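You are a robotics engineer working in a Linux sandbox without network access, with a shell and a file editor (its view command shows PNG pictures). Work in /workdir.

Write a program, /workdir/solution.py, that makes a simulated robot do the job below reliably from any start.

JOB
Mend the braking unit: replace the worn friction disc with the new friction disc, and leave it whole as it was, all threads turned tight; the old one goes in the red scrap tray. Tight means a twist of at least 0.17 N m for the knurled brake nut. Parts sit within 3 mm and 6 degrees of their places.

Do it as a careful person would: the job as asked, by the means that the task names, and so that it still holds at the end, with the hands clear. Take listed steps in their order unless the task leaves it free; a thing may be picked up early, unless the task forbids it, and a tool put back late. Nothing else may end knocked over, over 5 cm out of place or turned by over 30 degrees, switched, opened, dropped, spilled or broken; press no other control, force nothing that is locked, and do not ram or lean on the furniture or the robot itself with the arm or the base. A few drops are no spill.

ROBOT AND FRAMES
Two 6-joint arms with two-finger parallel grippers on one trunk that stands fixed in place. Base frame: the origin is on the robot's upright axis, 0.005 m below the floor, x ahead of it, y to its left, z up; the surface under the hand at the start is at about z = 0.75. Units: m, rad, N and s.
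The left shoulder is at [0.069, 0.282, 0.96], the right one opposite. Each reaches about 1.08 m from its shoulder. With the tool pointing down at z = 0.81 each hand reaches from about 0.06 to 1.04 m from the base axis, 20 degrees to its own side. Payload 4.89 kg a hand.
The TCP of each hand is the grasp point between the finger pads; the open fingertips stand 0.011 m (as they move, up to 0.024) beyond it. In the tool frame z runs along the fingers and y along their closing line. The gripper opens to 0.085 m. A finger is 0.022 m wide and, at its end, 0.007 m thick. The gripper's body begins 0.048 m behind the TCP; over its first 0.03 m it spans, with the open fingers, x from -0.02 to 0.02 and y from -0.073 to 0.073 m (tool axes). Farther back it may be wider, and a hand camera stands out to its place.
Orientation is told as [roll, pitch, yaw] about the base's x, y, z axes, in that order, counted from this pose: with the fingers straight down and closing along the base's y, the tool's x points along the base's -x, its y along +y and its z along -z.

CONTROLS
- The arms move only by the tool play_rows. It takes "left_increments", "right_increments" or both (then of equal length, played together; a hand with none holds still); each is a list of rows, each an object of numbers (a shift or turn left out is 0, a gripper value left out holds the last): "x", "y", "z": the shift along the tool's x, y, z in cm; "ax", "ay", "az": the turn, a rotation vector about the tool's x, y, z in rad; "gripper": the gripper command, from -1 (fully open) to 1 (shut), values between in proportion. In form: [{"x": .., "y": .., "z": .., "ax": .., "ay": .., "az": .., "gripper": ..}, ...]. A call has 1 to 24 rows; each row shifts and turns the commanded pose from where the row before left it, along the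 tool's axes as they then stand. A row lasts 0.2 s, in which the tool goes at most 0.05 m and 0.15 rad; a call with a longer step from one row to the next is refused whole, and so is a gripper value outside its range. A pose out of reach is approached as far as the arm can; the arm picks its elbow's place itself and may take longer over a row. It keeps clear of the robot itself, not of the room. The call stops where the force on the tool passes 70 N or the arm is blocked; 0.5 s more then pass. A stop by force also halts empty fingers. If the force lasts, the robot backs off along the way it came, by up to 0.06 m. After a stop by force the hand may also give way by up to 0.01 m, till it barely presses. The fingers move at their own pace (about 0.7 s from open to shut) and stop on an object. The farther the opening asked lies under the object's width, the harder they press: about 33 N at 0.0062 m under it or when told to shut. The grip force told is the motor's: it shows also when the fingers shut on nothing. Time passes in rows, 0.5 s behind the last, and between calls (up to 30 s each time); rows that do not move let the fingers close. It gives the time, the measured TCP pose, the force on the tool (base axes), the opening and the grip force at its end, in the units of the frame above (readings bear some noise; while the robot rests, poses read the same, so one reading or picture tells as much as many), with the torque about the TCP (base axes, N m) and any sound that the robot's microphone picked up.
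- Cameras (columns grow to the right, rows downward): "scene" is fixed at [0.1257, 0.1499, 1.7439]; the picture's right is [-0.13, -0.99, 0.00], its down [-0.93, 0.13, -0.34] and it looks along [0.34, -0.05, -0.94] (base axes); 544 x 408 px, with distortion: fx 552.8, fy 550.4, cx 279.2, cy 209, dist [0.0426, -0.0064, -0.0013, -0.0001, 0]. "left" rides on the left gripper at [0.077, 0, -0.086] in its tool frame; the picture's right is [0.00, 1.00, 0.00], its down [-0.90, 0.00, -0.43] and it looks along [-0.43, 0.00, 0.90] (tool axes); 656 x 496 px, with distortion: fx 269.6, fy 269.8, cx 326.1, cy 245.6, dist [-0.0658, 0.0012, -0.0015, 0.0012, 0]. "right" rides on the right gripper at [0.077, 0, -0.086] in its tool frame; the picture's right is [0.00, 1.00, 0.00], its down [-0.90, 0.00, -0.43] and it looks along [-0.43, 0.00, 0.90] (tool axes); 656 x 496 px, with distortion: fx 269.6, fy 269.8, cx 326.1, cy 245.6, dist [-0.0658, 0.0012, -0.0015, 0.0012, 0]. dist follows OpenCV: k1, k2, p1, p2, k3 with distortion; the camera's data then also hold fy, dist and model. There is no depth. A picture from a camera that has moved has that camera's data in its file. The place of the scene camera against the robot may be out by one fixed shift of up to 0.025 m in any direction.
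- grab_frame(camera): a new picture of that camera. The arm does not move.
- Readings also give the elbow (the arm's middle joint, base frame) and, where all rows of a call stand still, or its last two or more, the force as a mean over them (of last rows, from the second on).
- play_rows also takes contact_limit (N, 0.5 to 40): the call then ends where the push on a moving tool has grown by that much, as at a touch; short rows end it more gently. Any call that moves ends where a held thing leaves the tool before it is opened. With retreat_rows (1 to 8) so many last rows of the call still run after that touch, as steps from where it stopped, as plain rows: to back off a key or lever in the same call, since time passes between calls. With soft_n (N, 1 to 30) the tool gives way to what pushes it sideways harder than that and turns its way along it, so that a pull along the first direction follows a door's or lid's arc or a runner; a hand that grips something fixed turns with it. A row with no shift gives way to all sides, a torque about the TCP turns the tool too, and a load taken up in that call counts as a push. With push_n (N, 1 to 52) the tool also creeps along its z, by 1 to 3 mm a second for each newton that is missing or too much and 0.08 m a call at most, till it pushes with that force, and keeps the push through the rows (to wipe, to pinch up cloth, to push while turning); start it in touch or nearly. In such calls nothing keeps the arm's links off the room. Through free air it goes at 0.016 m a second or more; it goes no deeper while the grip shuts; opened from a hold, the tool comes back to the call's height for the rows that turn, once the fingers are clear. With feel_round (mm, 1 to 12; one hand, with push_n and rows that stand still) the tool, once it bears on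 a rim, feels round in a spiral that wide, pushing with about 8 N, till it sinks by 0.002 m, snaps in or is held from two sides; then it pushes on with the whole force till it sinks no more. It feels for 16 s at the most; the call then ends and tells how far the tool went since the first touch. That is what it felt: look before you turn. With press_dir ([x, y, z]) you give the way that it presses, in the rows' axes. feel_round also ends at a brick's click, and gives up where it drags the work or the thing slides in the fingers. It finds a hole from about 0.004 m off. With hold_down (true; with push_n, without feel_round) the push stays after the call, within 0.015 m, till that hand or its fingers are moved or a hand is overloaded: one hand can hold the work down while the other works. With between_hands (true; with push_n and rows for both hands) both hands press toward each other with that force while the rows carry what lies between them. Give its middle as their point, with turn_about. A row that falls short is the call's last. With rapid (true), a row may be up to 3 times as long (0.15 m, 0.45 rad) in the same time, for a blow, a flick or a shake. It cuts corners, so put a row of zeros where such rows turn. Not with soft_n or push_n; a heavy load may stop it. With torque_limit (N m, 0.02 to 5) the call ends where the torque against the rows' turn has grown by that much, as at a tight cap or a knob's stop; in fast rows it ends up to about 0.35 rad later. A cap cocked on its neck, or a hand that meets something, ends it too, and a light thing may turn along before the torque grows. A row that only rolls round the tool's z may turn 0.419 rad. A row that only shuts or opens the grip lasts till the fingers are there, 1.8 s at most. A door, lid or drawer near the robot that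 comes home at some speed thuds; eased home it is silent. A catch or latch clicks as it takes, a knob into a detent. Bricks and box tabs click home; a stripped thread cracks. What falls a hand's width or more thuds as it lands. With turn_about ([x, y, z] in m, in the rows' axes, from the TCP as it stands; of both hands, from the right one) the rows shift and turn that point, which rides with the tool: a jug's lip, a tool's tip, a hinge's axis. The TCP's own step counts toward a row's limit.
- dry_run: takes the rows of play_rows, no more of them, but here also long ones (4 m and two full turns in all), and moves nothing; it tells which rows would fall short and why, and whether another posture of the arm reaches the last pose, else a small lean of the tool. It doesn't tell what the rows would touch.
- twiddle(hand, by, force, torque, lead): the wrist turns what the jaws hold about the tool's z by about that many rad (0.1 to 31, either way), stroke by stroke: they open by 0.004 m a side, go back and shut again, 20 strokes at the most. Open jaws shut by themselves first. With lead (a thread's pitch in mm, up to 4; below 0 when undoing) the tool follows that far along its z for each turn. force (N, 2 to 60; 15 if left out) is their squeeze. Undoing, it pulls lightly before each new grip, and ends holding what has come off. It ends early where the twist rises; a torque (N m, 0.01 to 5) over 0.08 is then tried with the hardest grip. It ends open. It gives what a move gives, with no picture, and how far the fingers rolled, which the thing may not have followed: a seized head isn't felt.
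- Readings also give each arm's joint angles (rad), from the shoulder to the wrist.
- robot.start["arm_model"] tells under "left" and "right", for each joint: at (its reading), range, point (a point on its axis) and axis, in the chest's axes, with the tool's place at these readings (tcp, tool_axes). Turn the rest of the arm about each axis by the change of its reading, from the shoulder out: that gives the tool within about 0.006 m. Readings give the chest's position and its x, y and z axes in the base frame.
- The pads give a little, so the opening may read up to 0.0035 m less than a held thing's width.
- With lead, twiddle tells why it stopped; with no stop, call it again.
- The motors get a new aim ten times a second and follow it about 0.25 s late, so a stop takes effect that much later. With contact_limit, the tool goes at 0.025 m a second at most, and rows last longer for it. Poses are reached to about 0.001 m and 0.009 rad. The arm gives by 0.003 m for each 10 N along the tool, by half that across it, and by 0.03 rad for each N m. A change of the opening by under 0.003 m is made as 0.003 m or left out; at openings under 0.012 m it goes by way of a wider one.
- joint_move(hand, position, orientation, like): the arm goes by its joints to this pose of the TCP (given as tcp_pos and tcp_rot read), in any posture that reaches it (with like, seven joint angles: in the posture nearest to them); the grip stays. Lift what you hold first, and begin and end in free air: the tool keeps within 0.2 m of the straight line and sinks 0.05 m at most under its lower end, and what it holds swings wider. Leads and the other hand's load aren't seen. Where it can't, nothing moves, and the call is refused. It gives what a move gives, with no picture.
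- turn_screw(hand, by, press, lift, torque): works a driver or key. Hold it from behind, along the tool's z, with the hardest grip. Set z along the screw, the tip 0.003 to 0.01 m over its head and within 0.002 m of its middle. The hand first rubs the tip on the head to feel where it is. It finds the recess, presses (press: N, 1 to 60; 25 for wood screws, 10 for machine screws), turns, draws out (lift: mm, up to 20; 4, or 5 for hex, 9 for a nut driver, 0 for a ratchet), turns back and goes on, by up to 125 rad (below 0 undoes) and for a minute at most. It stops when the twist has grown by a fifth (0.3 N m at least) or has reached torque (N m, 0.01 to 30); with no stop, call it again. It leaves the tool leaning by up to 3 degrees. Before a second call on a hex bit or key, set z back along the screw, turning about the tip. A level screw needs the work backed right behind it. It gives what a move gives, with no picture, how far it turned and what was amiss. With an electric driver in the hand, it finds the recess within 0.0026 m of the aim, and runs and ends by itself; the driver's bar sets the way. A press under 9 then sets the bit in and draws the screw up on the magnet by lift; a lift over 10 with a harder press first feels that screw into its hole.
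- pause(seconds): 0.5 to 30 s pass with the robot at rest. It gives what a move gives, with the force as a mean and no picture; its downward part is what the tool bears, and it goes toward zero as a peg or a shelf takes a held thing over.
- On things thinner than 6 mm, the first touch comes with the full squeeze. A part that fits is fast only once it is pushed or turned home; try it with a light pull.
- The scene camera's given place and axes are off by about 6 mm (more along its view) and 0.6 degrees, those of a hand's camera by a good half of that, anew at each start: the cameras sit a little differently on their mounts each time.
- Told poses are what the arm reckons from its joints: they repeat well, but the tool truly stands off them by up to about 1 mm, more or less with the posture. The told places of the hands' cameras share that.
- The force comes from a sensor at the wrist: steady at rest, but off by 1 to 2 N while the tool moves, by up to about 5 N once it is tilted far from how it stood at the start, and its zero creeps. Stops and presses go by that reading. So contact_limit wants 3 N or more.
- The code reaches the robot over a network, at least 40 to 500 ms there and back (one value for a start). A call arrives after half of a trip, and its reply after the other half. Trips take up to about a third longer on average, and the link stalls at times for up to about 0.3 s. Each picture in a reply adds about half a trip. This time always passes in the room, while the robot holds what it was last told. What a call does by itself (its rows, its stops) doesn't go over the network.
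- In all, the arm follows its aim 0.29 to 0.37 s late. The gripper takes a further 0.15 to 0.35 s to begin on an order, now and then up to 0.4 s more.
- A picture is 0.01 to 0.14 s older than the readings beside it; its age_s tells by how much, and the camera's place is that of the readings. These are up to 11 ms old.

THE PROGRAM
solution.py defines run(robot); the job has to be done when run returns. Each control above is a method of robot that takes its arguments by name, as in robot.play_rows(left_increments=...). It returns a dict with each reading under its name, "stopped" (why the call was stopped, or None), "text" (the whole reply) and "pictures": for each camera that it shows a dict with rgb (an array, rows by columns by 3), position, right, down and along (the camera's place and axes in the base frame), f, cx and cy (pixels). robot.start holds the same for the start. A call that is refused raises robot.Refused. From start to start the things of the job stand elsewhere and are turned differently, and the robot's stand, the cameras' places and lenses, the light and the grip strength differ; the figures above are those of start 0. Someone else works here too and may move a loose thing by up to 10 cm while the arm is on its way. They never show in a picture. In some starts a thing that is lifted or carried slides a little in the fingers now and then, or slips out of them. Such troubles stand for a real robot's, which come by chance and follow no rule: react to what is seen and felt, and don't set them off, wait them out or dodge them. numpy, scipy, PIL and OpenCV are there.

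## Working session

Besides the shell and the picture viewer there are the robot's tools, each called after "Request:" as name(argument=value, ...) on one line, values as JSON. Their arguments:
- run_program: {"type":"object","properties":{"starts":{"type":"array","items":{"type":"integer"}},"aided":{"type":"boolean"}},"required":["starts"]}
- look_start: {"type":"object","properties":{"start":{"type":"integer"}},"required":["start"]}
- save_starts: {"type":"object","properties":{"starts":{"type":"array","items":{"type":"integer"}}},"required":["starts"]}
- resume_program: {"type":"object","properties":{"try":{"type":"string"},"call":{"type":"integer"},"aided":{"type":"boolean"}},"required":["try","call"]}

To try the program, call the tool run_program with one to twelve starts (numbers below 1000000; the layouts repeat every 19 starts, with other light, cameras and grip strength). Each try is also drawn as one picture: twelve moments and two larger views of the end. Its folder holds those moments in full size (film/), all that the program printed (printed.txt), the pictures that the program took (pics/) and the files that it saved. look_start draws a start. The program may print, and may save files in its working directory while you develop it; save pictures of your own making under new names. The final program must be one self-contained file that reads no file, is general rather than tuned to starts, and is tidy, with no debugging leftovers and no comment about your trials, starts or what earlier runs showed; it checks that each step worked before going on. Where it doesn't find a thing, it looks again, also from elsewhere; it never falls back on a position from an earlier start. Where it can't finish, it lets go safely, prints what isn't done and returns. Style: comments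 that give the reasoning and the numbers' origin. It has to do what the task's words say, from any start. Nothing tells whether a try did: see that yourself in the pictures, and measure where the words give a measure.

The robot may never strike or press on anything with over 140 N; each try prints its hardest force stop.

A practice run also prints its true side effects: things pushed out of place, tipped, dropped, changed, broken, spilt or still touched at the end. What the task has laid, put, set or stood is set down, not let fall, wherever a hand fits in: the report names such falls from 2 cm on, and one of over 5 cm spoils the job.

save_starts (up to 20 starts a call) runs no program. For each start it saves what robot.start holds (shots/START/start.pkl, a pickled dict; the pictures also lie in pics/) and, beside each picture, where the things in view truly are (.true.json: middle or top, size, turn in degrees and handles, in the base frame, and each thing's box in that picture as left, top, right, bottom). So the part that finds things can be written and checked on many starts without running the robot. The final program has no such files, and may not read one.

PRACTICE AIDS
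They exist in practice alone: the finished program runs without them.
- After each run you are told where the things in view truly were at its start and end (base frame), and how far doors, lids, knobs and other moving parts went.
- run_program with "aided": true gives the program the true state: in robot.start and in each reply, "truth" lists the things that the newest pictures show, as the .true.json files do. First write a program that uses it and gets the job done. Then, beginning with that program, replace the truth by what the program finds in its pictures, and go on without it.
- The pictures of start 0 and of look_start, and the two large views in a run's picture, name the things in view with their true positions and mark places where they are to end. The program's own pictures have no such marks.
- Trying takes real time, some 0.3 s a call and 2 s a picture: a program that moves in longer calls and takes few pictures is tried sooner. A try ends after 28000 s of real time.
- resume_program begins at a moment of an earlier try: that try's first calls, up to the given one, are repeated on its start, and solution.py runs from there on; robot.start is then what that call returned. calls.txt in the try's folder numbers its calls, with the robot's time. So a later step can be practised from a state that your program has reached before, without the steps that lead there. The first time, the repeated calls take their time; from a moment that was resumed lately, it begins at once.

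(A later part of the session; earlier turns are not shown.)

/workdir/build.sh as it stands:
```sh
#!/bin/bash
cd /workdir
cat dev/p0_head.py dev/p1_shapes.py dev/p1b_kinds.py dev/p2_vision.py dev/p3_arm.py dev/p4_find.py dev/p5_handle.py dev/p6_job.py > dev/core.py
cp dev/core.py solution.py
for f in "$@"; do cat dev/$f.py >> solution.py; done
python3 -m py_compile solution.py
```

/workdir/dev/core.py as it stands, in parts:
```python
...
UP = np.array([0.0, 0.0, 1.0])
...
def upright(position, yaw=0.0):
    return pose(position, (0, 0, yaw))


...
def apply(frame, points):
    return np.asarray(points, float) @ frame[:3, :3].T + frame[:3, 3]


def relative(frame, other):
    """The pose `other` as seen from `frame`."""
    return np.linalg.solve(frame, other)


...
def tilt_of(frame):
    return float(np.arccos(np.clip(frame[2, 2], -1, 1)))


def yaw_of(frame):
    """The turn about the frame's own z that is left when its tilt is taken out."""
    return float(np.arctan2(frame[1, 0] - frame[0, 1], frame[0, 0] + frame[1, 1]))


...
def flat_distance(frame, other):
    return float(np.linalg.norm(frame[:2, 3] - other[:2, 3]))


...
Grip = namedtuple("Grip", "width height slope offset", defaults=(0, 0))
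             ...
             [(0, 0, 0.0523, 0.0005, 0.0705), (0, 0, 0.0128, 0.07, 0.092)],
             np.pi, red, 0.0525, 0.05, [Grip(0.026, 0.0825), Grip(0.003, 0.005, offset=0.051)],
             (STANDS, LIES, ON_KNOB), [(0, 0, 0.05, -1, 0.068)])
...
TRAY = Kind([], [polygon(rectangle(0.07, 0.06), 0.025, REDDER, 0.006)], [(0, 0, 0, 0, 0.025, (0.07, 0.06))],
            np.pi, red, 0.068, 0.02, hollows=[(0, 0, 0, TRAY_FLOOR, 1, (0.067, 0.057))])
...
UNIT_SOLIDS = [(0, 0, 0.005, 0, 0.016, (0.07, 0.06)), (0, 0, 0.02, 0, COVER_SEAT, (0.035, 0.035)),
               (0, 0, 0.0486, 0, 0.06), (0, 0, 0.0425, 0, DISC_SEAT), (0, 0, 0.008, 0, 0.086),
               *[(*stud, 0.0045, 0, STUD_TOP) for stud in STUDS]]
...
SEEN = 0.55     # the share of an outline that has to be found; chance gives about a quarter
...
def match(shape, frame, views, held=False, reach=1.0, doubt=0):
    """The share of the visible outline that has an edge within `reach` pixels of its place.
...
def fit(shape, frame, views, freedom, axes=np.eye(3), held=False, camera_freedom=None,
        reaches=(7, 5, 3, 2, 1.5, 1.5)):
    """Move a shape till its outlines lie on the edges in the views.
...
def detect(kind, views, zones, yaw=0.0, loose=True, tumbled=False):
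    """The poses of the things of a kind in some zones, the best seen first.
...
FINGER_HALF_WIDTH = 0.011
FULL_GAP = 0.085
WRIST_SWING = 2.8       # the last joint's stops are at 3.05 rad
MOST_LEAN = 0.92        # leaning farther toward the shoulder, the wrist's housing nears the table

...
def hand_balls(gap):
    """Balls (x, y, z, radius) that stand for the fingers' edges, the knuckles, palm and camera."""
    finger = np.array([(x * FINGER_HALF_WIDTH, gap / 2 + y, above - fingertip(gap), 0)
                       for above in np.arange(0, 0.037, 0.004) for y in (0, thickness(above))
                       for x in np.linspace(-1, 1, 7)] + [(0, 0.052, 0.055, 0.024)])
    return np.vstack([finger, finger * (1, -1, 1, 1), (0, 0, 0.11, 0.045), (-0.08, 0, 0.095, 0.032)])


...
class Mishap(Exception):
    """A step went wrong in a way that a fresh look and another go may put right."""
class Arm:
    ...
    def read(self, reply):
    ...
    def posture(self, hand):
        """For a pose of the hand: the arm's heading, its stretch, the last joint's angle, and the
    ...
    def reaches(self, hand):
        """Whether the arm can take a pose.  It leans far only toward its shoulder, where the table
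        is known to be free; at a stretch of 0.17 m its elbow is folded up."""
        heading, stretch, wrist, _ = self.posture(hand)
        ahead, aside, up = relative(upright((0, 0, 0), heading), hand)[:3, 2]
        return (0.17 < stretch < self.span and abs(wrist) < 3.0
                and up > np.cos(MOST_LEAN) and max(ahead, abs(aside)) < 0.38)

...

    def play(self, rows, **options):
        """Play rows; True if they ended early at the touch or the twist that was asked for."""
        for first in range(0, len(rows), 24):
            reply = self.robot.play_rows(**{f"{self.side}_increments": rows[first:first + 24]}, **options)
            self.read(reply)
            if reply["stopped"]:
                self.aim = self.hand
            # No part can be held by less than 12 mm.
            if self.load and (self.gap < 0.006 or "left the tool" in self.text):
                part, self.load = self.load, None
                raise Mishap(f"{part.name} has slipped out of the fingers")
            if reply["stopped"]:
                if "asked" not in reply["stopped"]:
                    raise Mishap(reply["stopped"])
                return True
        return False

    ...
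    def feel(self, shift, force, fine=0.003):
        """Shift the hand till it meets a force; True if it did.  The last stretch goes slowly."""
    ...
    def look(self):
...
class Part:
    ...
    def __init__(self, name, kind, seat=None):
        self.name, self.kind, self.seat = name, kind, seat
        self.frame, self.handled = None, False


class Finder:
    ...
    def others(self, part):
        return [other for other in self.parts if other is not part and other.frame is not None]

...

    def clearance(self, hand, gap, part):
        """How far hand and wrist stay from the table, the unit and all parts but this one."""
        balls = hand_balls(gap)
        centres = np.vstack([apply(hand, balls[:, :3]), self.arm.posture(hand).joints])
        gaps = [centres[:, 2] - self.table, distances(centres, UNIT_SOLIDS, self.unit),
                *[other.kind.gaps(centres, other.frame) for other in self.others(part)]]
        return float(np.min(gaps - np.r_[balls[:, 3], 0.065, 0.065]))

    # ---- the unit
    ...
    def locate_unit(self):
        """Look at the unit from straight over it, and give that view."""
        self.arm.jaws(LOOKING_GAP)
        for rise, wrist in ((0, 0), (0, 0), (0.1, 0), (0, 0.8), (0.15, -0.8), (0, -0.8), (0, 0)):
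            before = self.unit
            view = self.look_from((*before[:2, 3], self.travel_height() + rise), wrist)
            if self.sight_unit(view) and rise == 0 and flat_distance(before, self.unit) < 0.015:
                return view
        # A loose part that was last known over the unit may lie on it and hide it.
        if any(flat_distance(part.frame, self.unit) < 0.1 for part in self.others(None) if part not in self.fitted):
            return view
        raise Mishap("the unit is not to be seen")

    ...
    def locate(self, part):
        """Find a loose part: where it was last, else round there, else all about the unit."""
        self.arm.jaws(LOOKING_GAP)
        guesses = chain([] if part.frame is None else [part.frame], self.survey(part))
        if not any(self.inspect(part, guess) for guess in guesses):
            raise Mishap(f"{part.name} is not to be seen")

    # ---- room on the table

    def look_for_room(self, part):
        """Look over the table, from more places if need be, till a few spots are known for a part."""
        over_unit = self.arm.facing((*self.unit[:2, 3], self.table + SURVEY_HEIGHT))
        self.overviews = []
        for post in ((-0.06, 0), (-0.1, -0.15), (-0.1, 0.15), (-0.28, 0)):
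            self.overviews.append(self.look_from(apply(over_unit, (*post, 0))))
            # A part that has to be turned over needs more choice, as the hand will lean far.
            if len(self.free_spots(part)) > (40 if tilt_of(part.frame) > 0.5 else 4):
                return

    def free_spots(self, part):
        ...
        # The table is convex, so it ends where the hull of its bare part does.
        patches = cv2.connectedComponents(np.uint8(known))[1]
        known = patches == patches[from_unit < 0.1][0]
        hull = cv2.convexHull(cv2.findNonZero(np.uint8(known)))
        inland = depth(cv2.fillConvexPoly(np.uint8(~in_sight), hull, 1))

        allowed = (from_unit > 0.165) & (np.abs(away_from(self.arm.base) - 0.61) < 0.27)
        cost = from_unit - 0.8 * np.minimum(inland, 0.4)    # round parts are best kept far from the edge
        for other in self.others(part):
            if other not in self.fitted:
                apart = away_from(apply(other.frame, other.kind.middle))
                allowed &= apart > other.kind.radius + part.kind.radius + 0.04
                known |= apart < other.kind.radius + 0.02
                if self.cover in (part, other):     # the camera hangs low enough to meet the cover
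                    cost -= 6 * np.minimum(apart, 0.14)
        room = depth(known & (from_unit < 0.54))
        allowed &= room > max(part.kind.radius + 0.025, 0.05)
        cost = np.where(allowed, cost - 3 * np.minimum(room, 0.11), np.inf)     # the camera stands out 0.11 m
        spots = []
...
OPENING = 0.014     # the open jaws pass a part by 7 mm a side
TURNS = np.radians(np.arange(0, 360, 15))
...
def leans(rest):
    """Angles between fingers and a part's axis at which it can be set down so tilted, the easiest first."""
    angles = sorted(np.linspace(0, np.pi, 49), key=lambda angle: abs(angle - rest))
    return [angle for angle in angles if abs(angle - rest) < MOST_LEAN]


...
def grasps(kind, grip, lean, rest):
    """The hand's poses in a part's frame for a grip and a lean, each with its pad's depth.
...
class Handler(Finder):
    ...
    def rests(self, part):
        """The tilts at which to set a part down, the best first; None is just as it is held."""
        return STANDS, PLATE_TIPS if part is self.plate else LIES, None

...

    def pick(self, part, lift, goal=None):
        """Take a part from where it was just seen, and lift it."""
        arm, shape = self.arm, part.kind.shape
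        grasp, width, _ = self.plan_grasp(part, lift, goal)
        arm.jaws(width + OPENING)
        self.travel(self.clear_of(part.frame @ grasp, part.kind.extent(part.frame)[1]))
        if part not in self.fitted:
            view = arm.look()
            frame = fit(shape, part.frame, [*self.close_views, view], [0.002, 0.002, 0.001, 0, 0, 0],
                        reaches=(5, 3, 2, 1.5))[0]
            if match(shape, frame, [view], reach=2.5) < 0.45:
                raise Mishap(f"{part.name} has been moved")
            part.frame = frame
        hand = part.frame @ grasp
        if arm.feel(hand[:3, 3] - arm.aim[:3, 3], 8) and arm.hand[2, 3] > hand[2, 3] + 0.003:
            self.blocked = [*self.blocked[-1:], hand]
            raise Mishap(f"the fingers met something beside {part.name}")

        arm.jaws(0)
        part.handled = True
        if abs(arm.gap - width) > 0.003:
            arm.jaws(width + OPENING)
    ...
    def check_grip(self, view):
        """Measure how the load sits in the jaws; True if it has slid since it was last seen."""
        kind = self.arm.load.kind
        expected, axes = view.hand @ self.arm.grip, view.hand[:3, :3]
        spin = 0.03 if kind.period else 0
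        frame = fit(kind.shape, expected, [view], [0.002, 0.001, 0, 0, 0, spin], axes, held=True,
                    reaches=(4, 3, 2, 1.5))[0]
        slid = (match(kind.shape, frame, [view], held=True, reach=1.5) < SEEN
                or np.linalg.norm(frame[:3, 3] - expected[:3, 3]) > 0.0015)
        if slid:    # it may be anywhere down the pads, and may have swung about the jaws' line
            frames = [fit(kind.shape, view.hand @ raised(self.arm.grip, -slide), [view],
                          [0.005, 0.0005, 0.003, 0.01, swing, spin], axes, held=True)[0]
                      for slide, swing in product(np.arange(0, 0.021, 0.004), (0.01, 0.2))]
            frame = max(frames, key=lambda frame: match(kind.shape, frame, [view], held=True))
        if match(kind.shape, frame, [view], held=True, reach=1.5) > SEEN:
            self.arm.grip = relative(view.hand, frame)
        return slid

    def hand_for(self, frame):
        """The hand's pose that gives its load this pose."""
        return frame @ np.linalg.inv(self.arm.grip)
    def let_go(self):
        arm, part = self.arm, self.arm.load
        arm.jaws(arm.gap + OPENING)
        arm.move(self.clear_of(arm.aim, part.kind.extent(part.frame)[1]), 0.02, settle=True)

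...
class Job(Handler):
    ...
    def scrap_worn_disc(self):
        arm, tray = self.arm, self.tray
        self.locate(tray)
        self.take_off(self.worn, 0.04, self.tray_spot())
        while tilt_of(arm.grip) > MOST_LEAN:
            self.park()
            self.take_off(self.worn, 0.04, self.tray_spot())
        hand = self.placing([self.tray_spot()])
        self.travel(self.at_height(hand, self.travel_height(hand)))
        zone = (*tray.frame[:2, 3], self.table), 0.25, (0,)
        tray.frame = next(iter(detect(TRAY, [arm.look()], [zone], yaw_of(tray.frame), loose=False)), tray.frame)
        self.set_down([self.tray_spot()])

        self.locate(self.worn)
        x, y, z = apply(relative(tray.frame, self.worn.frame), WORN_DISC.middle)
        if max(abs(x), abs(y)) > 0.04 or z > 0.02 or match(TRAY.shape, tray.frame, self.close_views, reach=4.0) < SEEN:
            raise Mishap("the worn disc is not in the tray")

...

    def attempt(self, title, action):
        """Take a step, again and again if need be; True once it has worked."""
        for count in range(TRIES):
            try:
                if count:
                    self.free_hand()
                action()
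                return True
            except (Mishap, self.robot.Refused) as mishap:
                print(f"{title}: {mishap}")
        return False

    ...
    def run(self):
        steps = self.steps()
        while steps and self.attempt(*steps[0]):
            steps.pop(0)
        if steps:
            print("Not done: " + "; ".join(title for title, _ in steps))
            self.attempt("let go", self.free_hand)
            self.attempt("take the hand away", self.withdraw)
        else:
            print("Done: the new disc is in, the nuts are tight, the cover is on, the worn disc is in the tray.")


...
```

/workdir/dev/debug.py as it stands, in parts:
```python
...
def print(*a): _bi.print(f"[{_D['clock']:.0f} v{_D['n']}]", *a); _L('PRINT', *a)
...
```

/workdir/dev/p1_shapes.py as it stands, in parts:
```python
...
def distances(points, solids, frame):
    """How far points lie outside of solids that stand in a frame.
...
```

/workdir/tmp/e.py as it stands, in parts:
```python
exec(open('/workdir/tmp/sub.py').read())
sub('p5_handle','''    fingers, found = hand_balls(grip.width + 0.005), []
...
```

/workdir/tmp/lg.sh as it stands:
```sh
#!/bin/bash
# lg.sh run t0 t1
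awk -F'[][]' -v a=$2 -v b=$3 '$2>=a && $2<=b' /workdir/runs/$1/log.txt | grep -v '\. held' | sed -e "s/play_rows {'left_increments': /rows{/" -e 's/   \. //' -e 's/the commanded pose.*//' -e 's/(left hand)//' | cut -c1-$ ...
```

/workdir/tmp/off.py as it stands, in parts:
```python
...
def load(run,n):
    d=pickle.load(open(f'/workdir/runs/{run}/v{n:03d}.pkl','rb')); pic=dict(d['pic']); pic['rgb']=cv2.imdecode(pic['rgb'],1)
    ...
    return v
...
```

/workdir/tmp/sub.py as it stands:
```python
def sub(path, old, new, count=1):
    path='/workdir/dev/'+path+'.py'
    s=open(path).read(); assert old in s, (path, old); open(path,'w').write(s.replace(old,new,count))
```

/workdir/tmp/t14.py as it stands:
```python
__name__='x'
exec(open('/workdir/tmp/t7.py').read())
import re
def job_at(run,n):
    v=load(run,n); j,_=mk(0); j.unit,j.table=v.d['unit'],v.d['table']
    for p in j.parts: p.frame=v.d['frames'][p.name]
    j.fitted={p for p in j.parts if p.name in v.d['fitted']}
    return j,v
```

View /workdir/tmp/m.png

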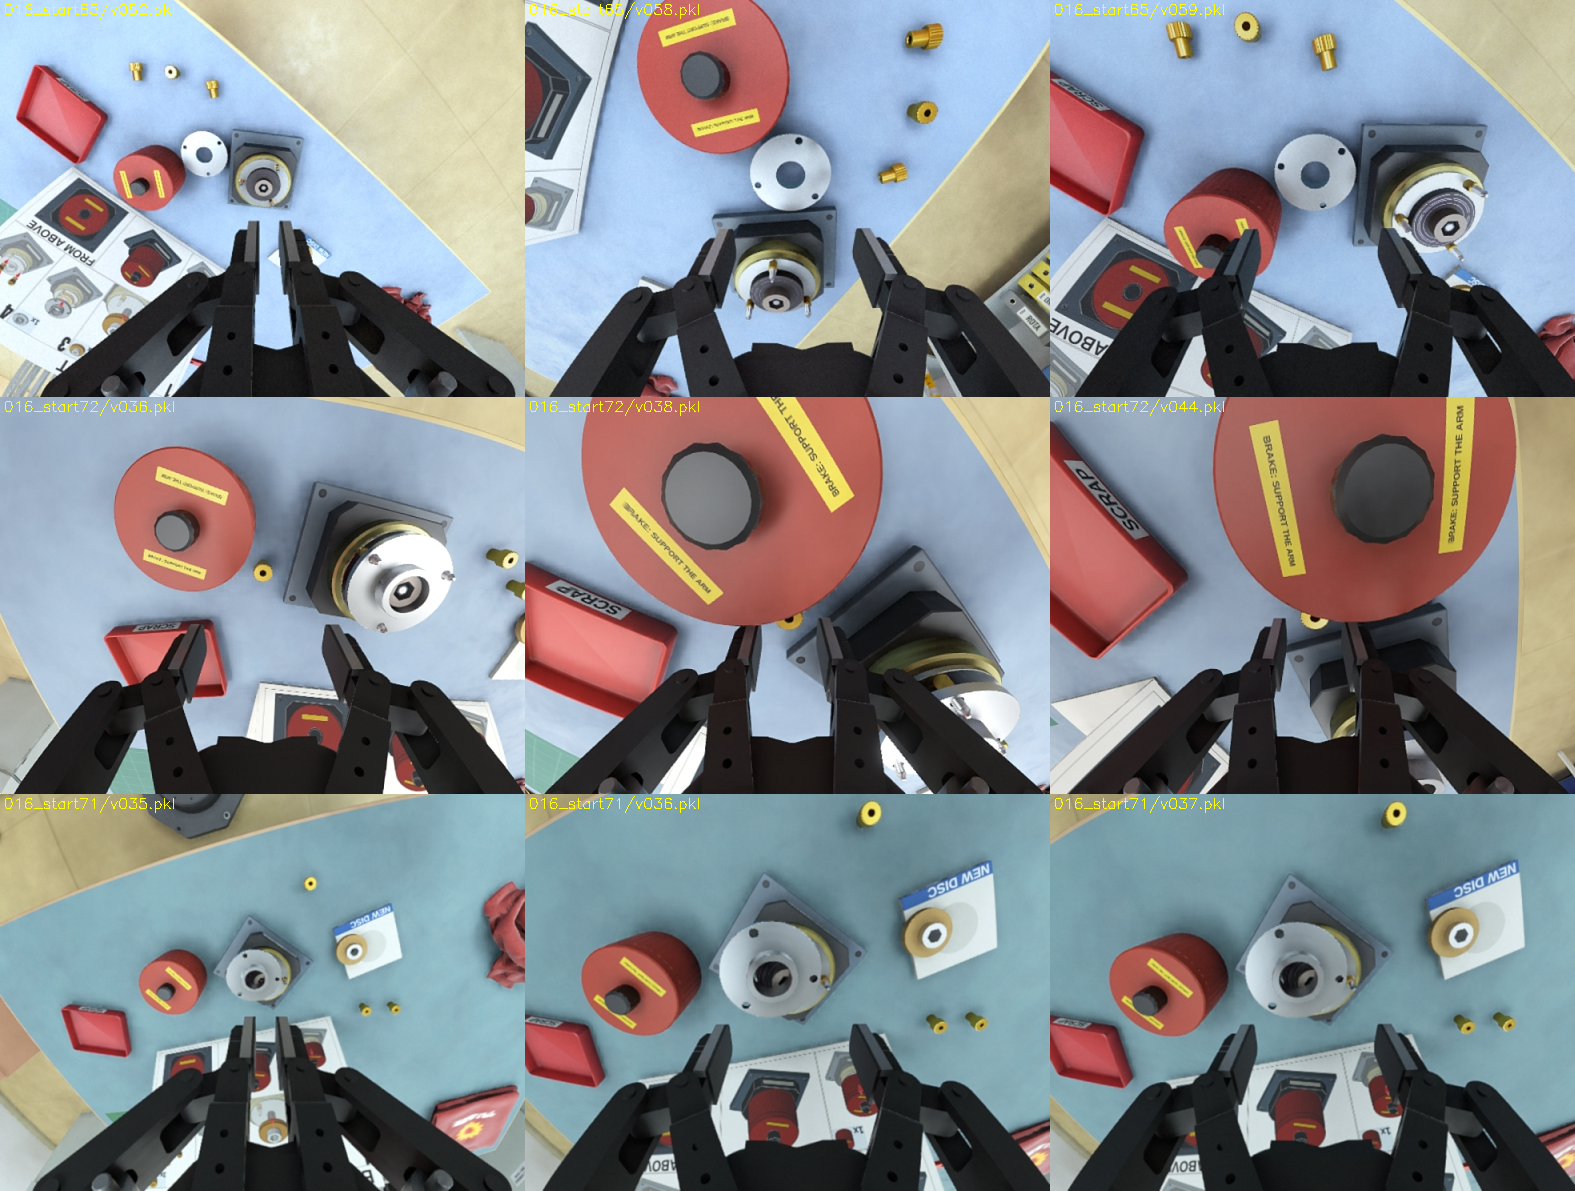

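```bash
cd /workdir && cat > tmp/t19.py <<'E'
exec(open('/workdir/tmp/t14.py').read())
j,v=job_at('016_start65',68); p=j.plate; p.handled=True
print(f2(p.frame), f2(j.cover.frame), f2(j.unit))
for rest in j.rests(p):
  for grip in p.kind.grips:
    print(rest,grip,[(round(np.degrees(l)),len(grasps(p.kind,grip,l,rest))) for l in leans(tilt_of(p.frame) if rest is None else rest) if grasps(p.kind,grip,l,rest)])
grip=p.kind.grips[1]
for g,d in grasps(p.kind,grip,leans(np.pi)[0],None)[:2]:
  for t in TURNS:
    h=p.frame@upright((0,0,0),t)@g
    print(round(np.degrees(t)),f2(h),j.arm.reaches(h),round(j.arm.posture(h).wrist,2),round(j.clearance(h,grip.width+OPENING,p),4))
E
python3 tmp/t19.py
```

```text
[0.8471 0.0691 0.7644] y-135.0 t180.0 [0.8406 0.0144 0.7473] y160.7 t0.3 [0.8984 0.1722 0.7469] y166.0 t0.0
0.0 Grip(width=0.042, height=0.012, slope=0, offset=0) [(0, 7), (4, 14), (7, 12), (11, 6), (15, 6), (19, 6), (22, 4), (26, 4), (30, 4), (34, 4), (37, 2), (41, 2), (45, 2), (49, 2), (52, 1)]
0.0 Grip(width=0.031, height=0.003, slope=0, offset=0.0275) []
1.4 Grip(width=0.042, height=0.012, slope=0, offset=0) [(79, 2), (82, 2), (75, 2), (86, 4), (71, 2), (90, 4), (68, 2), (64, 2), (60, 2), (56, 2), (52, 2), (49, 2), (45, 2), (41, 2), (37, 2), (34, 4), (30, 4)]
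1.4 Grip(width=0.031, height=0.003, slope=0, offset=0.0275) [(120, 2), (124, 2), (127, 4), (131, 4)]
None Grip(width=0.042, height=0.012, slope=0, offset=0) []
None Grip(width=0.031, height=0.003, slope=0, offset=0.0275) [(180, 6), (176, 6), (172, 2), (158, 2), (154, 4), (150, 6), (146, 6), (142, 4), (139, 6), (135, 4), (131, 4), (127, 4)]
0 [0.833  0.0454 0.7746] y149.2 t0.0 True 2.9 -0.012
15 [0.8274 0.0499 0.7746] y134.2 t0.0 True 2.63 -0.012
30 [0.8231 0.0557 0.7746] y119.2 t0.0 True 2.37 -0.0068
45 [0.8204 0.0623 0.7746] y104.2 t0.0 True 2.1 -0.0044
60 [0.8196 0.0695 0.7746] y89.2 t0.0 True 1.83 -0.0084
75 [0.8206 0.0766 0.7746] y74.2 t0.0 True 1.56 -0.0115
90 [0.8235 0.0832 0.7746] y59.2 t0.0 True 1.29 -0.0124
105 [0.8279 0.0888 0.7746] y44.2 t0.0 True 1.02 -0.0124
120 [0.8337 0.0931 0.7746] y29.2 t0.0 True 0.75 -0.0123
135 [0.8404 0.0957 0.7746] y14.2 t0.0 True 0.48 -0.0123
150 [0.8475 0.0966 0.7746] y-0.8 t0.0 True 0.22 -0.0123
165 [0.8546 0.0955 0.7746] y-15.8 t0.0 True -0.05 -0.0123
180 [0.8612 0.0927 0.7746] y-30.8 t0.0 True -0.31 -0.0266
195 [0.8668 0.0882 0.7746] y-45.8 t0.0 True -0.56 -0.0122
210 [0.8711 0.0825 0.7746] y-60.8 t0.0 True -0.82 -0.0122
225 [0.8738 0.0758 0.7746] y-75.8 t0.0 True -1.08 -0.0122
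240 [0.8746 0.0687 0.7746] y-90.8 t0.0 True -1.33 -0.011
255 [0.8736 0.0616 0.7746] y-105.8 t0.0 True -1.58 -0.0076
270 [0.8707 0.055  0.7746] y-120.8 t0.0 True -1.84 -0.0037
285 [0.8663 0.0493 0.7746] y-135.8 t0.0 True -2.09 -0.0087
300 [0.8605 0.0451 0.7746] y-150.8 t0.0 True -2.35 -0.0124
315 [0.8538 0.0424 0.7746] y-165.8 t0.0 True -2.6 -0.0123
330 [0.8467 0.0416 0.7746] y179.2 t0.0 True -2.86 -0.0122
345 [0.8396 0.0426 0.7746] y164.2 t0.0 False -3.12 -0.0121
0 [0.833  0.0454 0.7746] y149.2 t0.0 True 2.9 -0.012
15 [0.8274 0.0499 0.7746] y134.2 t0.0 True 2.63 -0.012
30 [0.8231 0.0557 0.7746] y119.2 t0.0 True 2.37 -0.0068
45 [0.8204 0.0623 0.7746] y104.2 t0.0 True 2.1 -0.0044
60 [0.8196 0.0695 0.7746] y89.2 t0.0 True 1.83 -0.0084
75 [0.8206 0.0766 0.7746] y74.2 t0.0 True 1.56 -0.0115
90 [0.8235 0.0832 0.7746] y59.2 t0.0 True 1.29 -0.0124
105 [0.8279 0.0888 0.7746] y44.2 t0.0 True 1.02 -0.0124
120 [0.8337 0.0931 0.7746] y29.2 t0.0 True 0.75 -0.0123
135 [0.8404 0.0957 0.7746] y14.2 t0.0 True 0.48 -0.0123
150 [0.8475 0.0966 0.7746] y-0.8 t0.0 True 0.22 -0.0123
165 [0.8546 0.0955 0.7746] y-15.8 t0.0 True -0.05 -0.0123
180 [0.8612 0.0927 0.7746] y-30.8 t0.0 True -0.31 -0.0266
195 [0.8668 0.0882 0.7746] y-45.8 t0.0 True -0.56 -0.0122
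210 [0.8711 0.0825 0.7746] y-60.8 t0.0 True -0.82 -0.0122
225 [0.8738 0.0758 0.7746] y-75.8 t0.0 True -1.08 -0.0122
240 [0.8746 0.0687 0.7746] y-90.8 t0.0 True -1.33 -0.011
255 [0.8736 0.0616 0.7746] y-105.8 t0.0 True -1.58 -0.0076
270 [0.8707 0.055  0.7746] y-120.8 t0.0 True -1.84 -0.0037
285 [0.8663 0.0493 0.7746] y-135.8 t0.0 True -2.09 -0.0087
300 [0.8605 0.0451 0.7746] y-150.8 t0.0 True -2.35 -0.0124
315 [0.8538 0.0424 0.7746] y-165.8 t0.0 True -2.6 -0.0123
330 [0.8467 0.0416 0.7746] y179.2 t0.0 True -2.86 -0.0122
345 [0.8396 0.0426 0.7746] y164.2 t0.0 False -3.12 -0.0121
```

```bash
cd /workdir && cat > tmp/t20.py <<'E'
exec(open('/workdir/tmp/off.py').read())
import os
for run in sorted(os.listdir('/workdir/runs')):
    if run<'013': continue
    out=[]; last=None
    for f in sorted(glob.glob(f'/workdir/runs/{run}/v*.pkl')):
        d=pickle.load(open(f,'rb'))
        if 'frames' not in d: break
        fr=d['frames'].get('the cover')
        if fr is None or 'the cover' in d['fitted'] or (d['load'] and 'cover' in d['load'][0]): continue
        t=[t for t in d['truth'] or [] if t['name']=='red brake cover' and 'centre' in t]
        if t:
            e=np.linalg.norm(apply(fr,(0,0,0.046))-t[0]['centre'])
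            if e>0.008 and (last is None or abs(e-last)>0.005): out.append((f[-7:-4],round(e,3),t[0]['tilt']))
            last=e
    if out: print(run,out)
E
python3 tmp/t20.py; tmp/lg.sh 016_start65 100 215 200 | grep -v 'rows{'
```

```text
014_start32 [('018', np.float64(2.093), 90), ('019', np.float64(2.084), 90)]
015_start38 [('130', np.float64(0.194), 153)]
015_start40 [('020', np.float64(0.028), 0)]
015_start41 [('020', np.float64(0.124), 0), ('057', np.float64(0.069), 0)]
015_start43 [('020', np.float64(0.051), 0)]
015_start44 [('108', np.float64(0.359), 153)]
015_start46 [('024', np.float64(0.121), 0)]
015_start47 [('020', np.float64(0.145), 153)]
015_start54 [('037', np.float64(0.058), 0)]
015_start56 [('020', np.float64(1.114), 153)]
016_start64 [('060', np.float64(0.06), 0)]
016_start75 [('052', np.float64(0.07), 0)]
[111] placing the cover 16 hand [0.8407 0.0139 0.8423] y-18.7 t0.0 part [0.8403 0.014  0.7464] y-18.7 t0.0
[116]   view v020 ['park', 'set_down']
[116] grip the cover slid False [-0.0003 -0.     -0.0959] y-0.3 t0.0 q [0.95] ERR [0.8 0.5 0.8] yaw 0.7 truetilt 1
[123] === done take the cover off real 110
[128]   view v021 ['find_nuts', 'locate_unit']
[128] unit True [0.8981 0.1723 0.7469] y-13.9 t0.0 q [0.6] ERR [0.1 0.3 0.9] yaw 1.1 truetilt 0
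[128] === done find the nuts real 114
[131]   view v022 ['remove_nut', 'look_for_room']
[135]   view v023 ['remove_nut', 'locate_unit']
[135] unit True [0.8986 0.1723 0.7469] y166.0 t0.0 q [0.94] ERR [0.6 0.3 0.9] yaw 1.0 truetilt 0
[135] rise nut 1 -0.42 [0.89]
[207] placing nut 1 19 hand [0.7006 0.0063 0.7804] y-22.7 t0.0 part [0.7006 0.0063 0.7469] y-22.7 t0.0
[209] PRINT undo nut 1: nut 1 has slipped out of the fingers
```

```bash
cd /workdir && python3 - <<'E'
exec(open('tmp/sub.py').read())
sub('p1b_kinds','Grip(0.003, 0.005, offset=0.051)','Grip(0.0025, 0.005, offset=0.0512)')
sub('p3_arm','''            self.read(reply)
            if reply["stopped"]:
                self.aim = self.hand
            # No part can be held by less than 12 mm.
            if self.load and (self.gap < 0.006 or "left the tool" in self.text):
                part, self.load = self.load, None
                raise Mishap(f"{part.name} has slipped out of the fingers")
''','''            before = self.gap
            self.read(reply)
            if reply["stopped"]:
                self.aim = self.hand
            if self.load and (self.gap < SHUT < before or "left the tool" in self.text):
                self.lose_load()
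''')
sub('p3_arm','''    def play(self, rows, **options):''','''    def lose_load(self):
        part, self.load = self.load, None
        part.lost = True
        raise Mishap(f"{part.name} has slipped out of the fingers")

    def play(self, rows, **options):''')
sub('p3_arm','''FULL_GAP = 0.085
''','''FULL_GAP = 0.085
SHUT = 0.006            # nothing but the cover's wall is held by less
''')
sub('p4_find','''        self.frame, self.handled = None, False
''','''        self.frame = None
        self.handled = self.lost = False
''')
sub('p4_find','''    def clearance(self, hand, gap, part):
        """How far hand and wrist stay from the table, the unit and all parts but this one."""
        balls = hand_balls(gap)
        centres = np.vstack([apply(hand, balls[:, :3]), self.arm.posture(hand).joints])
        gaps = [centres[:, 2] - self.table, distances(centres, UNIT_SOLIDS, self.unit),
                *[other.kind.gaps(centres, other.frame) for other in self.others(part)]]
        return float(np.min(gaps - np.r_[balls[:, 3], 0.065, 0.065]))
''','''    def gaps(self, points, part):
        """How far points lie from the table, the unit and all parts but this one."""
        return np.min([points[:, 2] - self.table, distances(points, UNIT_SOLIDS, self.unit),
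                       *[other.kind.gaps(points, other.frame) for other in self.others(part)]], axis=0)

    def clearance(self, hand, gap, part):
        """The room round the hand and the wrist's two housings, which are 0.13 m across."""
        balls = hand_balls(gap)
        centres = np.vstack([apply(hand, balls[:, :3]), self.arm.posture(hand).joints])
        return float(np.min(self.gaps(centres, part) - np.r_[balls[:, 3], 0.065, 0.065]))
''')
sub('p4_find','''        # A loose part that was last known over the unit may lie on it and hide it.
        if any(flat_distance(part.frame, self.unit) < 0.1 for part in self.others(None) if part not in self.fitted):
            return view
''','''        # A part that has slipped, or has not gone into its seat, may lie on the unit and hide it.
        if any(part.lost or flat_distance(part.frame, self.unit) < 0.1
               for part in self.others(None) if part not in self.fitted):
            return view
''')
sub('p4_find','''            raise Mishap(f"{part.name} is not to be seen")

    # ---- room''','''            raise Mishap(f"{part.name} is not to be seen")
        part.lost = False
        if self.cover not in (part, *self.fitted):  # it is tall enough to be in the hand's way
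            self.follow(self.cover, self.close_views)

    def follow(self, part, views):
        """Keep up with a part that stands on the table, should it have been moved by up to 0.1 m."""
        if match(part.kind.shape, part.frame, views, reach=3.0) < SEEN:
            zone = (*part.frame[:2, 3], self.table), 0.25, (0,)
            found = detect(part.kind, views, [zone], yaw_of(part.frame), loose=False)
            part.frame = next((frame for frame in found if flat_distance(frame, part.frame) < 0.12), part.frame)

    # ---- room''')
sub('p6_job','''        zone = (*tray.frame[:2, 3], self.table), 0.25, (0,)
        tray.frame = next(iter(detect(TRAY, [arm.look()], [zone], yaw_of(tray.frame), loose=False)), tray.frame)
''','''        self.follow(tray, [arm.look()])
''')
sub('p5_handle','''        if part not in self.fitted:
            view = arm.look()
            frame = fit(shape, part.frame, [*self.close_views, view], [0.002, 0.002, 0.001, 0, 0, 0],
                        reaches=(5, 3, 2, 1.5))[0]
            if match(shape, frame, [view], reach=2.5) < 0.45:
                raise Mishap(f"{part.name} has been moved")
            part.frame = frame
''','''        if part not in self.fitted:
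            self.confirm(part, arm.look())
''')
sub('p5_handle','''    def pick(self, part, lift, goal=None):
        """Take a part from where it was just seen, and lift it."""
        arm, shape = self.arm, part.kind.shape
''','''    def confirm(self, part, view):
        """Make sure, from just over it, that a part is still there; unless its neighbours hide it."""
        shape, middle = part.kind.shape, apply(part.frame, part.kind.middle)
        if self.gaps(np.linspace(view.camera[:3, 3], middle, 20)[:16], part).min() < 0.01:
            return
        frame = fit(shape, part.frame, [*self.close_views, view], [0.002, 0.002, 0.001, 0, 0, 0],
                    reaches=(5, 3, 2, 1.5))[0]
        if match(shape, frame, [view], reach=2.5) < 0.45:
            raise Mishap(f"{part.name} has been moved")
        part.frame = frame

    def pick(self, part, lift, goal=None):
        """Take a part from where it was just seen, and lift it."""
        arm = self.arm
''')
sub('p5_handle','''            self.arm.grip = relative(view.hand, frame)
        return slid
''','''            self.arm.grip = relative(view.hand, frame)
        elif self.arm.gap < SHUT:
            self.arm.lose_load()
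        return slid
''')
sub('p4_find','''        for other in self.others(part):
            if other not in self.fitted:
                apart''','''        if part is self.cover:      # the hand has to fit between it and the unit, should a part fall there
            cost -= 4 * np.minimum(from_unit, 0.22)
        for other in self.others(part):
            if other not in self.fitted:
                apart''')
sub('p6_job','''    def attempt(self, title, action):''','''    def unload(self):
        """Where no free spot is to be had: lower the load on to whatever lies under it."""
        if self.arm.load:
            self.arm.feel((self.table - self.arm.aim[2, 3]) * UP, 5)
            self.let_go()

    def attempt(self, title, action):''')
sub('p6_job','''            self.attempt("let go", self.free_hand)
''','''            if not self.attempt("let go", self.free_hand):
                self.attempt("let go", self.unload)
''')
E
./build.sh debug; python3 tmp/t16.py 2>&1 | head -60
```

```text
015_start38 the cover [0.5713 0.198  0.8311] y-124.6 t153.2
   grasp [ 0.0478 -0.0204 -0.0119] y-103.0 t135.0 0.0025 hand [0.595  0.2319 0.8648] y-58.9 t50.9 q6 -0.93 clutter 0.0 room 0.0402 0.8
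   place 44 [0.5976 0.4185 0.8044] y-177.0 t45.0 part [0.6067 0.4703 0.7954] y-74.0 t90.0 1.8
   grasp [-0.004  -0.0175  0.088 ] y77.0 t90.0 0.026 hand [0.6946 0.4749 0.8134] y3.0 t0.1 q6 -0.25 clutter 0.0 room 0.0482 0.1
   place 44 [0.6248 0.4522 0.8134] y-147.0 t0.0 part [0.6986 0.5001 0.7954] y136.0 t90.0 0.3
   grasp [-0.0027 -0.0119  0.0984] y-102.9 t37.5 0.026 hand [0.6161 0.4466 0.8075] y33.0 t52.5 q6 0.27 clutter 0.0 room 0.0268 0.0
   place 44 [0.6445 0.4723 0.8409] y-177.0 t37.5 part [0.6567 0.4729 0.7426] y-74.1 t0.0 0.1
   grasp [0.    0.    0.096] y90.0 t0.0 0.026 hand [0.6567 0.4729 0.8386] y15.9 t0.0 q6 -0.04 clutter 0.0 room 0.0734 0.9
015_start44 the cover [ 0.4859 -0.1936  0.8387] y-33.1 t154.0
   grasp [ 0.0424 -0.0327 -0.0123] y-110.5 t116.2 0.0025 hand [ 0.5164 -0.1606  0.8705] y-64.3 t47.5 q6 -0.4 clutter 0.0 room 0.079 0.1
   place 27 [0.5964 0.0904 0.8189] y18.3 t26.3 part [0.6008 0.038  0.8031] y128.8 t90.0 0.2
   grasp [ 0.0017 -0.0098  0.0985] y-80.4 t48.8 0.026 hand [0.5057 0.0117 0.8116] y29.9 t49.4 q6 1.03 clutter 0.0 room 0.0267 0.1
   place 27 [0.5459 0.0288 0.8488] y138.3 t48.7 part [0.5533 0.0222 0.7503] y-141.3 t0.0 0.1
   grasp [0.    0.    0.096] y120.0 t0.0 0.026 hand [0.5533 0.0222 0.8463] y-21.3 t0.0 q6 0.09 clutter 0.0 room 0.0734 0.9
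015_start47 the cover [0.7519 0.3161 0.8335] y103.4 t154.2
   grasp [-0.0082  0.0523 -0.0124] y23.7 t123.7 0.0025 hand [0.7152 0.2798 0.8506] y127.1 t30.4 q6 2.43 clutter 0.0 room 0.0668 0.1
   place 13 [ 0.6617 -0.1097  0.8115] y119.2 t33.7 part [ 0.7124 -0.0955  0.7981] y95.6 t90.0 0.7
   grasp [0.0141 0.0112 0.088 ] y-141.4 t90.0 0.026 hand [ 0.7513 -0.1746  0.8155] y-60.8 t15.0 q6 -0.45 clutter 0.0 room 0.0413 0.1
   place 13 [ 0.7003 -0.1288  0.8161] y164.2 t0.0 part [ 0.7849 -0.1528  0.7981] y-54.4 t90.0 0.2
   grasp [0.0095 0.0076 0.0984] y38.6 t37.5 0.026 hand [ 0.6903 -0.126   0.8102] y-15.8 t52.5 q6 0.22 clutter 0.0 room 0.0268 0.1
   place 13 [ 0.7309 -0.1285  0.8436] y119.2 t37.5 part [ 0.7368 -0.1392  0.7453] y80.6 t0.0 0.1
   grasp [0.    0.    0.096] y-105.0 t0.0 0.026 hand [ 0.7368 -0.1392  0.8413] y-24.4 t0.0 q6 0.11 clutter 0.0 room 0.0734 0.8
015_start40 nut 3 [0.7953 0.2154 0.776 ] y-1.8 t180.0
   grasp [ 0.      0.     -0.0003] y0.0 t180.0 0.02 hand [0.7953 0.2154 0.7763] y-76.9 t0.0 q6 -1.25 clutter 0.0 room 0.0046 2.3
   place 58 [0.7196 0.3169 0.7752] y-162.3 t0.0 part [0.7196 0.3169 0.7749] y-82.9 t180.0 0.9
   grasp [-0.      0.0216 -0.0055] y90.0 t135.0 0.013 hand [0.6981 0.3159 0.7804] y2.7 t45.0 q6 -0.0 clutter 0.0 room 0.0072 0.4
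   place 58 [0.6996 0.3212 0.78  ] y167.7 t45.0 part [0.705  0.3201 0.7585] y77.7 t90.0 3.9
   grasp [0.     0.0168 0.02  ] y-90.1 t90.0 0.02 hand [0.7245 0.3158 0.7753] y-12.3 t0.1 q6 -0.26 clutter 0.0 room 0.0036 0.3
   place 58 [0.7149 0.3153 0.7753] y-162.3 t0.0 part [0.7339 0.3214 0.7585] y-72.2 t90.0 0.4
   grasp [0.     0.0155 0.0312] y-90.1 t37.5 0.02 hand [0.7042 0.3119 0.774 ] y-162.3 t52.5 q6 -2.9 clutter 0.0 room 0.0025 0.1
   place 58 [0.7041 0.3161 0.7801] y2.7 t37.5 part [0.7196 0.3169 0.7489] y92.8 t0.0 0.2
   grasp [0.     0.     0.0338] y-90.0 t0.0 0.02 hand [0.7196 0.3169 0.7827] y2.8 t0.0 q6 0.0 clutter 0.0 room 0.011 0.9
[('[ 0.3628 -0.133   0.7676] y-116.6 t180.0', [0.95, 0.96, 0.94])] 28.632801055908203
015_start43 the pressure plate [ 0.3628 -0.133   0.7676] y-116.6 t180.0
   grasp [ 0.0173 -0.0238 -0.0155] y-165.0 t131.2 0.031 hand [ 0.3365 -0.1461  0.7832] y137.3 t48.8 q6 -2.99 clutter 0.0 room 0.011 0.7
   place 32 [0.737  0.4098 0.7999] y8.2 t51.0 part [0.7578 0.3851 0.7921] y173.2 t80.2 0.2
015_start48 nut 3 [0.4397 0.4563 0.7626] y28.8 t90.0
   grasp [-0.0116  0.0142  0.0145] y-50.9 t90.0 0.02 hand [0.4531 0.4509 0.7809] y-22.0 t0.0 q6 -0.81 clutter 0.0 room 0.0075 0.3
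   place 64 [0.581  0.0474 0.7785] y171.5 t0.0 part [0.5953 0.0452 0.7602] y-137.7 t90.0 1.8
   grasp [-0.0118  0.0145  0.0311] y-50.9 t48.7 0.02 hand [0.5646 0.0498 0.7788] y171.5 t41.3 q6 -2.87 clutter 0.0 room 0.0038 0.6
   place 64 [0.5211 0.5967 0.7816] y52.3 t48.7 part [0.5325 0.6114 0.7506] y103.2 t0.0 0.2
   grasp [0.     0.     0.0338] y-60.0 t0.0 0.02 hand [0.5325 0.6114 0.7844] y43.2 t0.0 q6 0.1 clutter 0.0 room 0.011 0.8
015_start38 nut 1 [ 0.4084 -0.0192  0.7434] y-37.7 t0.1
   grasp [0.     0.     0.0338] y-26.6 t0.0 0.02 hand [ 0.4084 -0.0192  0.7772] y-64.3 t0.1 q6 -0.46 clutter 0.0 room 0.0113 0.9
015_start41 the worn disc [ 0.6496 -0.0913  0.7388] y-145.6 t0.0
   grasp [0.     0.     0.0344] y30.0 t0.0 0.028 hand [ 0.6496 -0.0913  0.7731] y-115.6 t0.0 q6 -1.48 clutter 0.0 room 0.0133 0.6
015_start50 the new disc [0.8477 0.3682 0.7699] y180.0 t180.0
   grasp [-0.0099 -0.0099  0.0007] y45.0 t127.5 0.058 hand [0.8341 0.3717 0.7692] y165.5 t52.5 q6 2.83 clutter 0.06 room 0.0019 0.7
   place 26 [0.7017 0.0365 0.7914] y-50.8 t37.5 part [0.7013 0.037  0.7774] y-95.8 t90.0 0.9
   grasp [-0.0151 -0.0151  0.023 ] y45.0 t90.0 0.028 hand [0.7158 0.0191 0.7987] y-50.8 t0.0 q6 -0.51 clutter 0.0 room 0.0285 0.0
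   place 26 [0.6914 0.0323 0.7987] y174.2 t0.0 part [0.7143 0.03   0.7774] y129.1 t90.0 0.2
   grasp [-0.0044 -0.0044  0.0366] y45.1 t37.5 0.028 hand [0.6779 0.0337 0.7836] y174.2 t52.5 q6 -2.91 clutter 0.0 room 0.0132 0.0
   place 26 [0.7005 0.033  0.7845] y-20.8 t37.5 part [0.7063 0.0308 0.7479] y-65.9 t0.0 0.1
   grasp [0.     0.     0.0344] y45.0 t0.0 0.028 hand [0.7063 0.0308 0.7822] y-20.9 t0.0 q6 -0.0 clutter 0.0 room 0.012 0.5
015_start50 nut 1 [ 0.818  -0.0447  0.7602] y-23.3 t90.0
   grasp [ 0.0076 -0.015   0.02  ] y-63.3 t90.0 0.02 hand [ 0.8168 -0.0248  0.777 ] y-86.6 t0.1 q6 -1.13 clutter 0.0 room 0.0058 0.4
   place 19 [0.697  0.0392 0.7748] y-5.4 t0.0 part [0.7169 0.0374 0.758 ] y57.9 t90.0 0.3
   grasp [ 0.007  -0.0139  0.0312] y116.8 t37.5 0.02 hand [0.6858 0.0403 0.7735] y174.7 t52.5 q6 -2.91 clutter 0.0 room 0.0025 0.1
   place 19 [0.6874 0.0442 0.7796] y-20.4 t37.5 part [0.702  0.0388 0.7484] y-137.1 t0.0 0.1
   grasp [0.     0.     0.0338] y120.0 t0.0 0.02 hand [0.702  0.0388 0.7822] y-17.1 t0.0 q6 0.06 clutter 0.0 room 0.011 0.8
```

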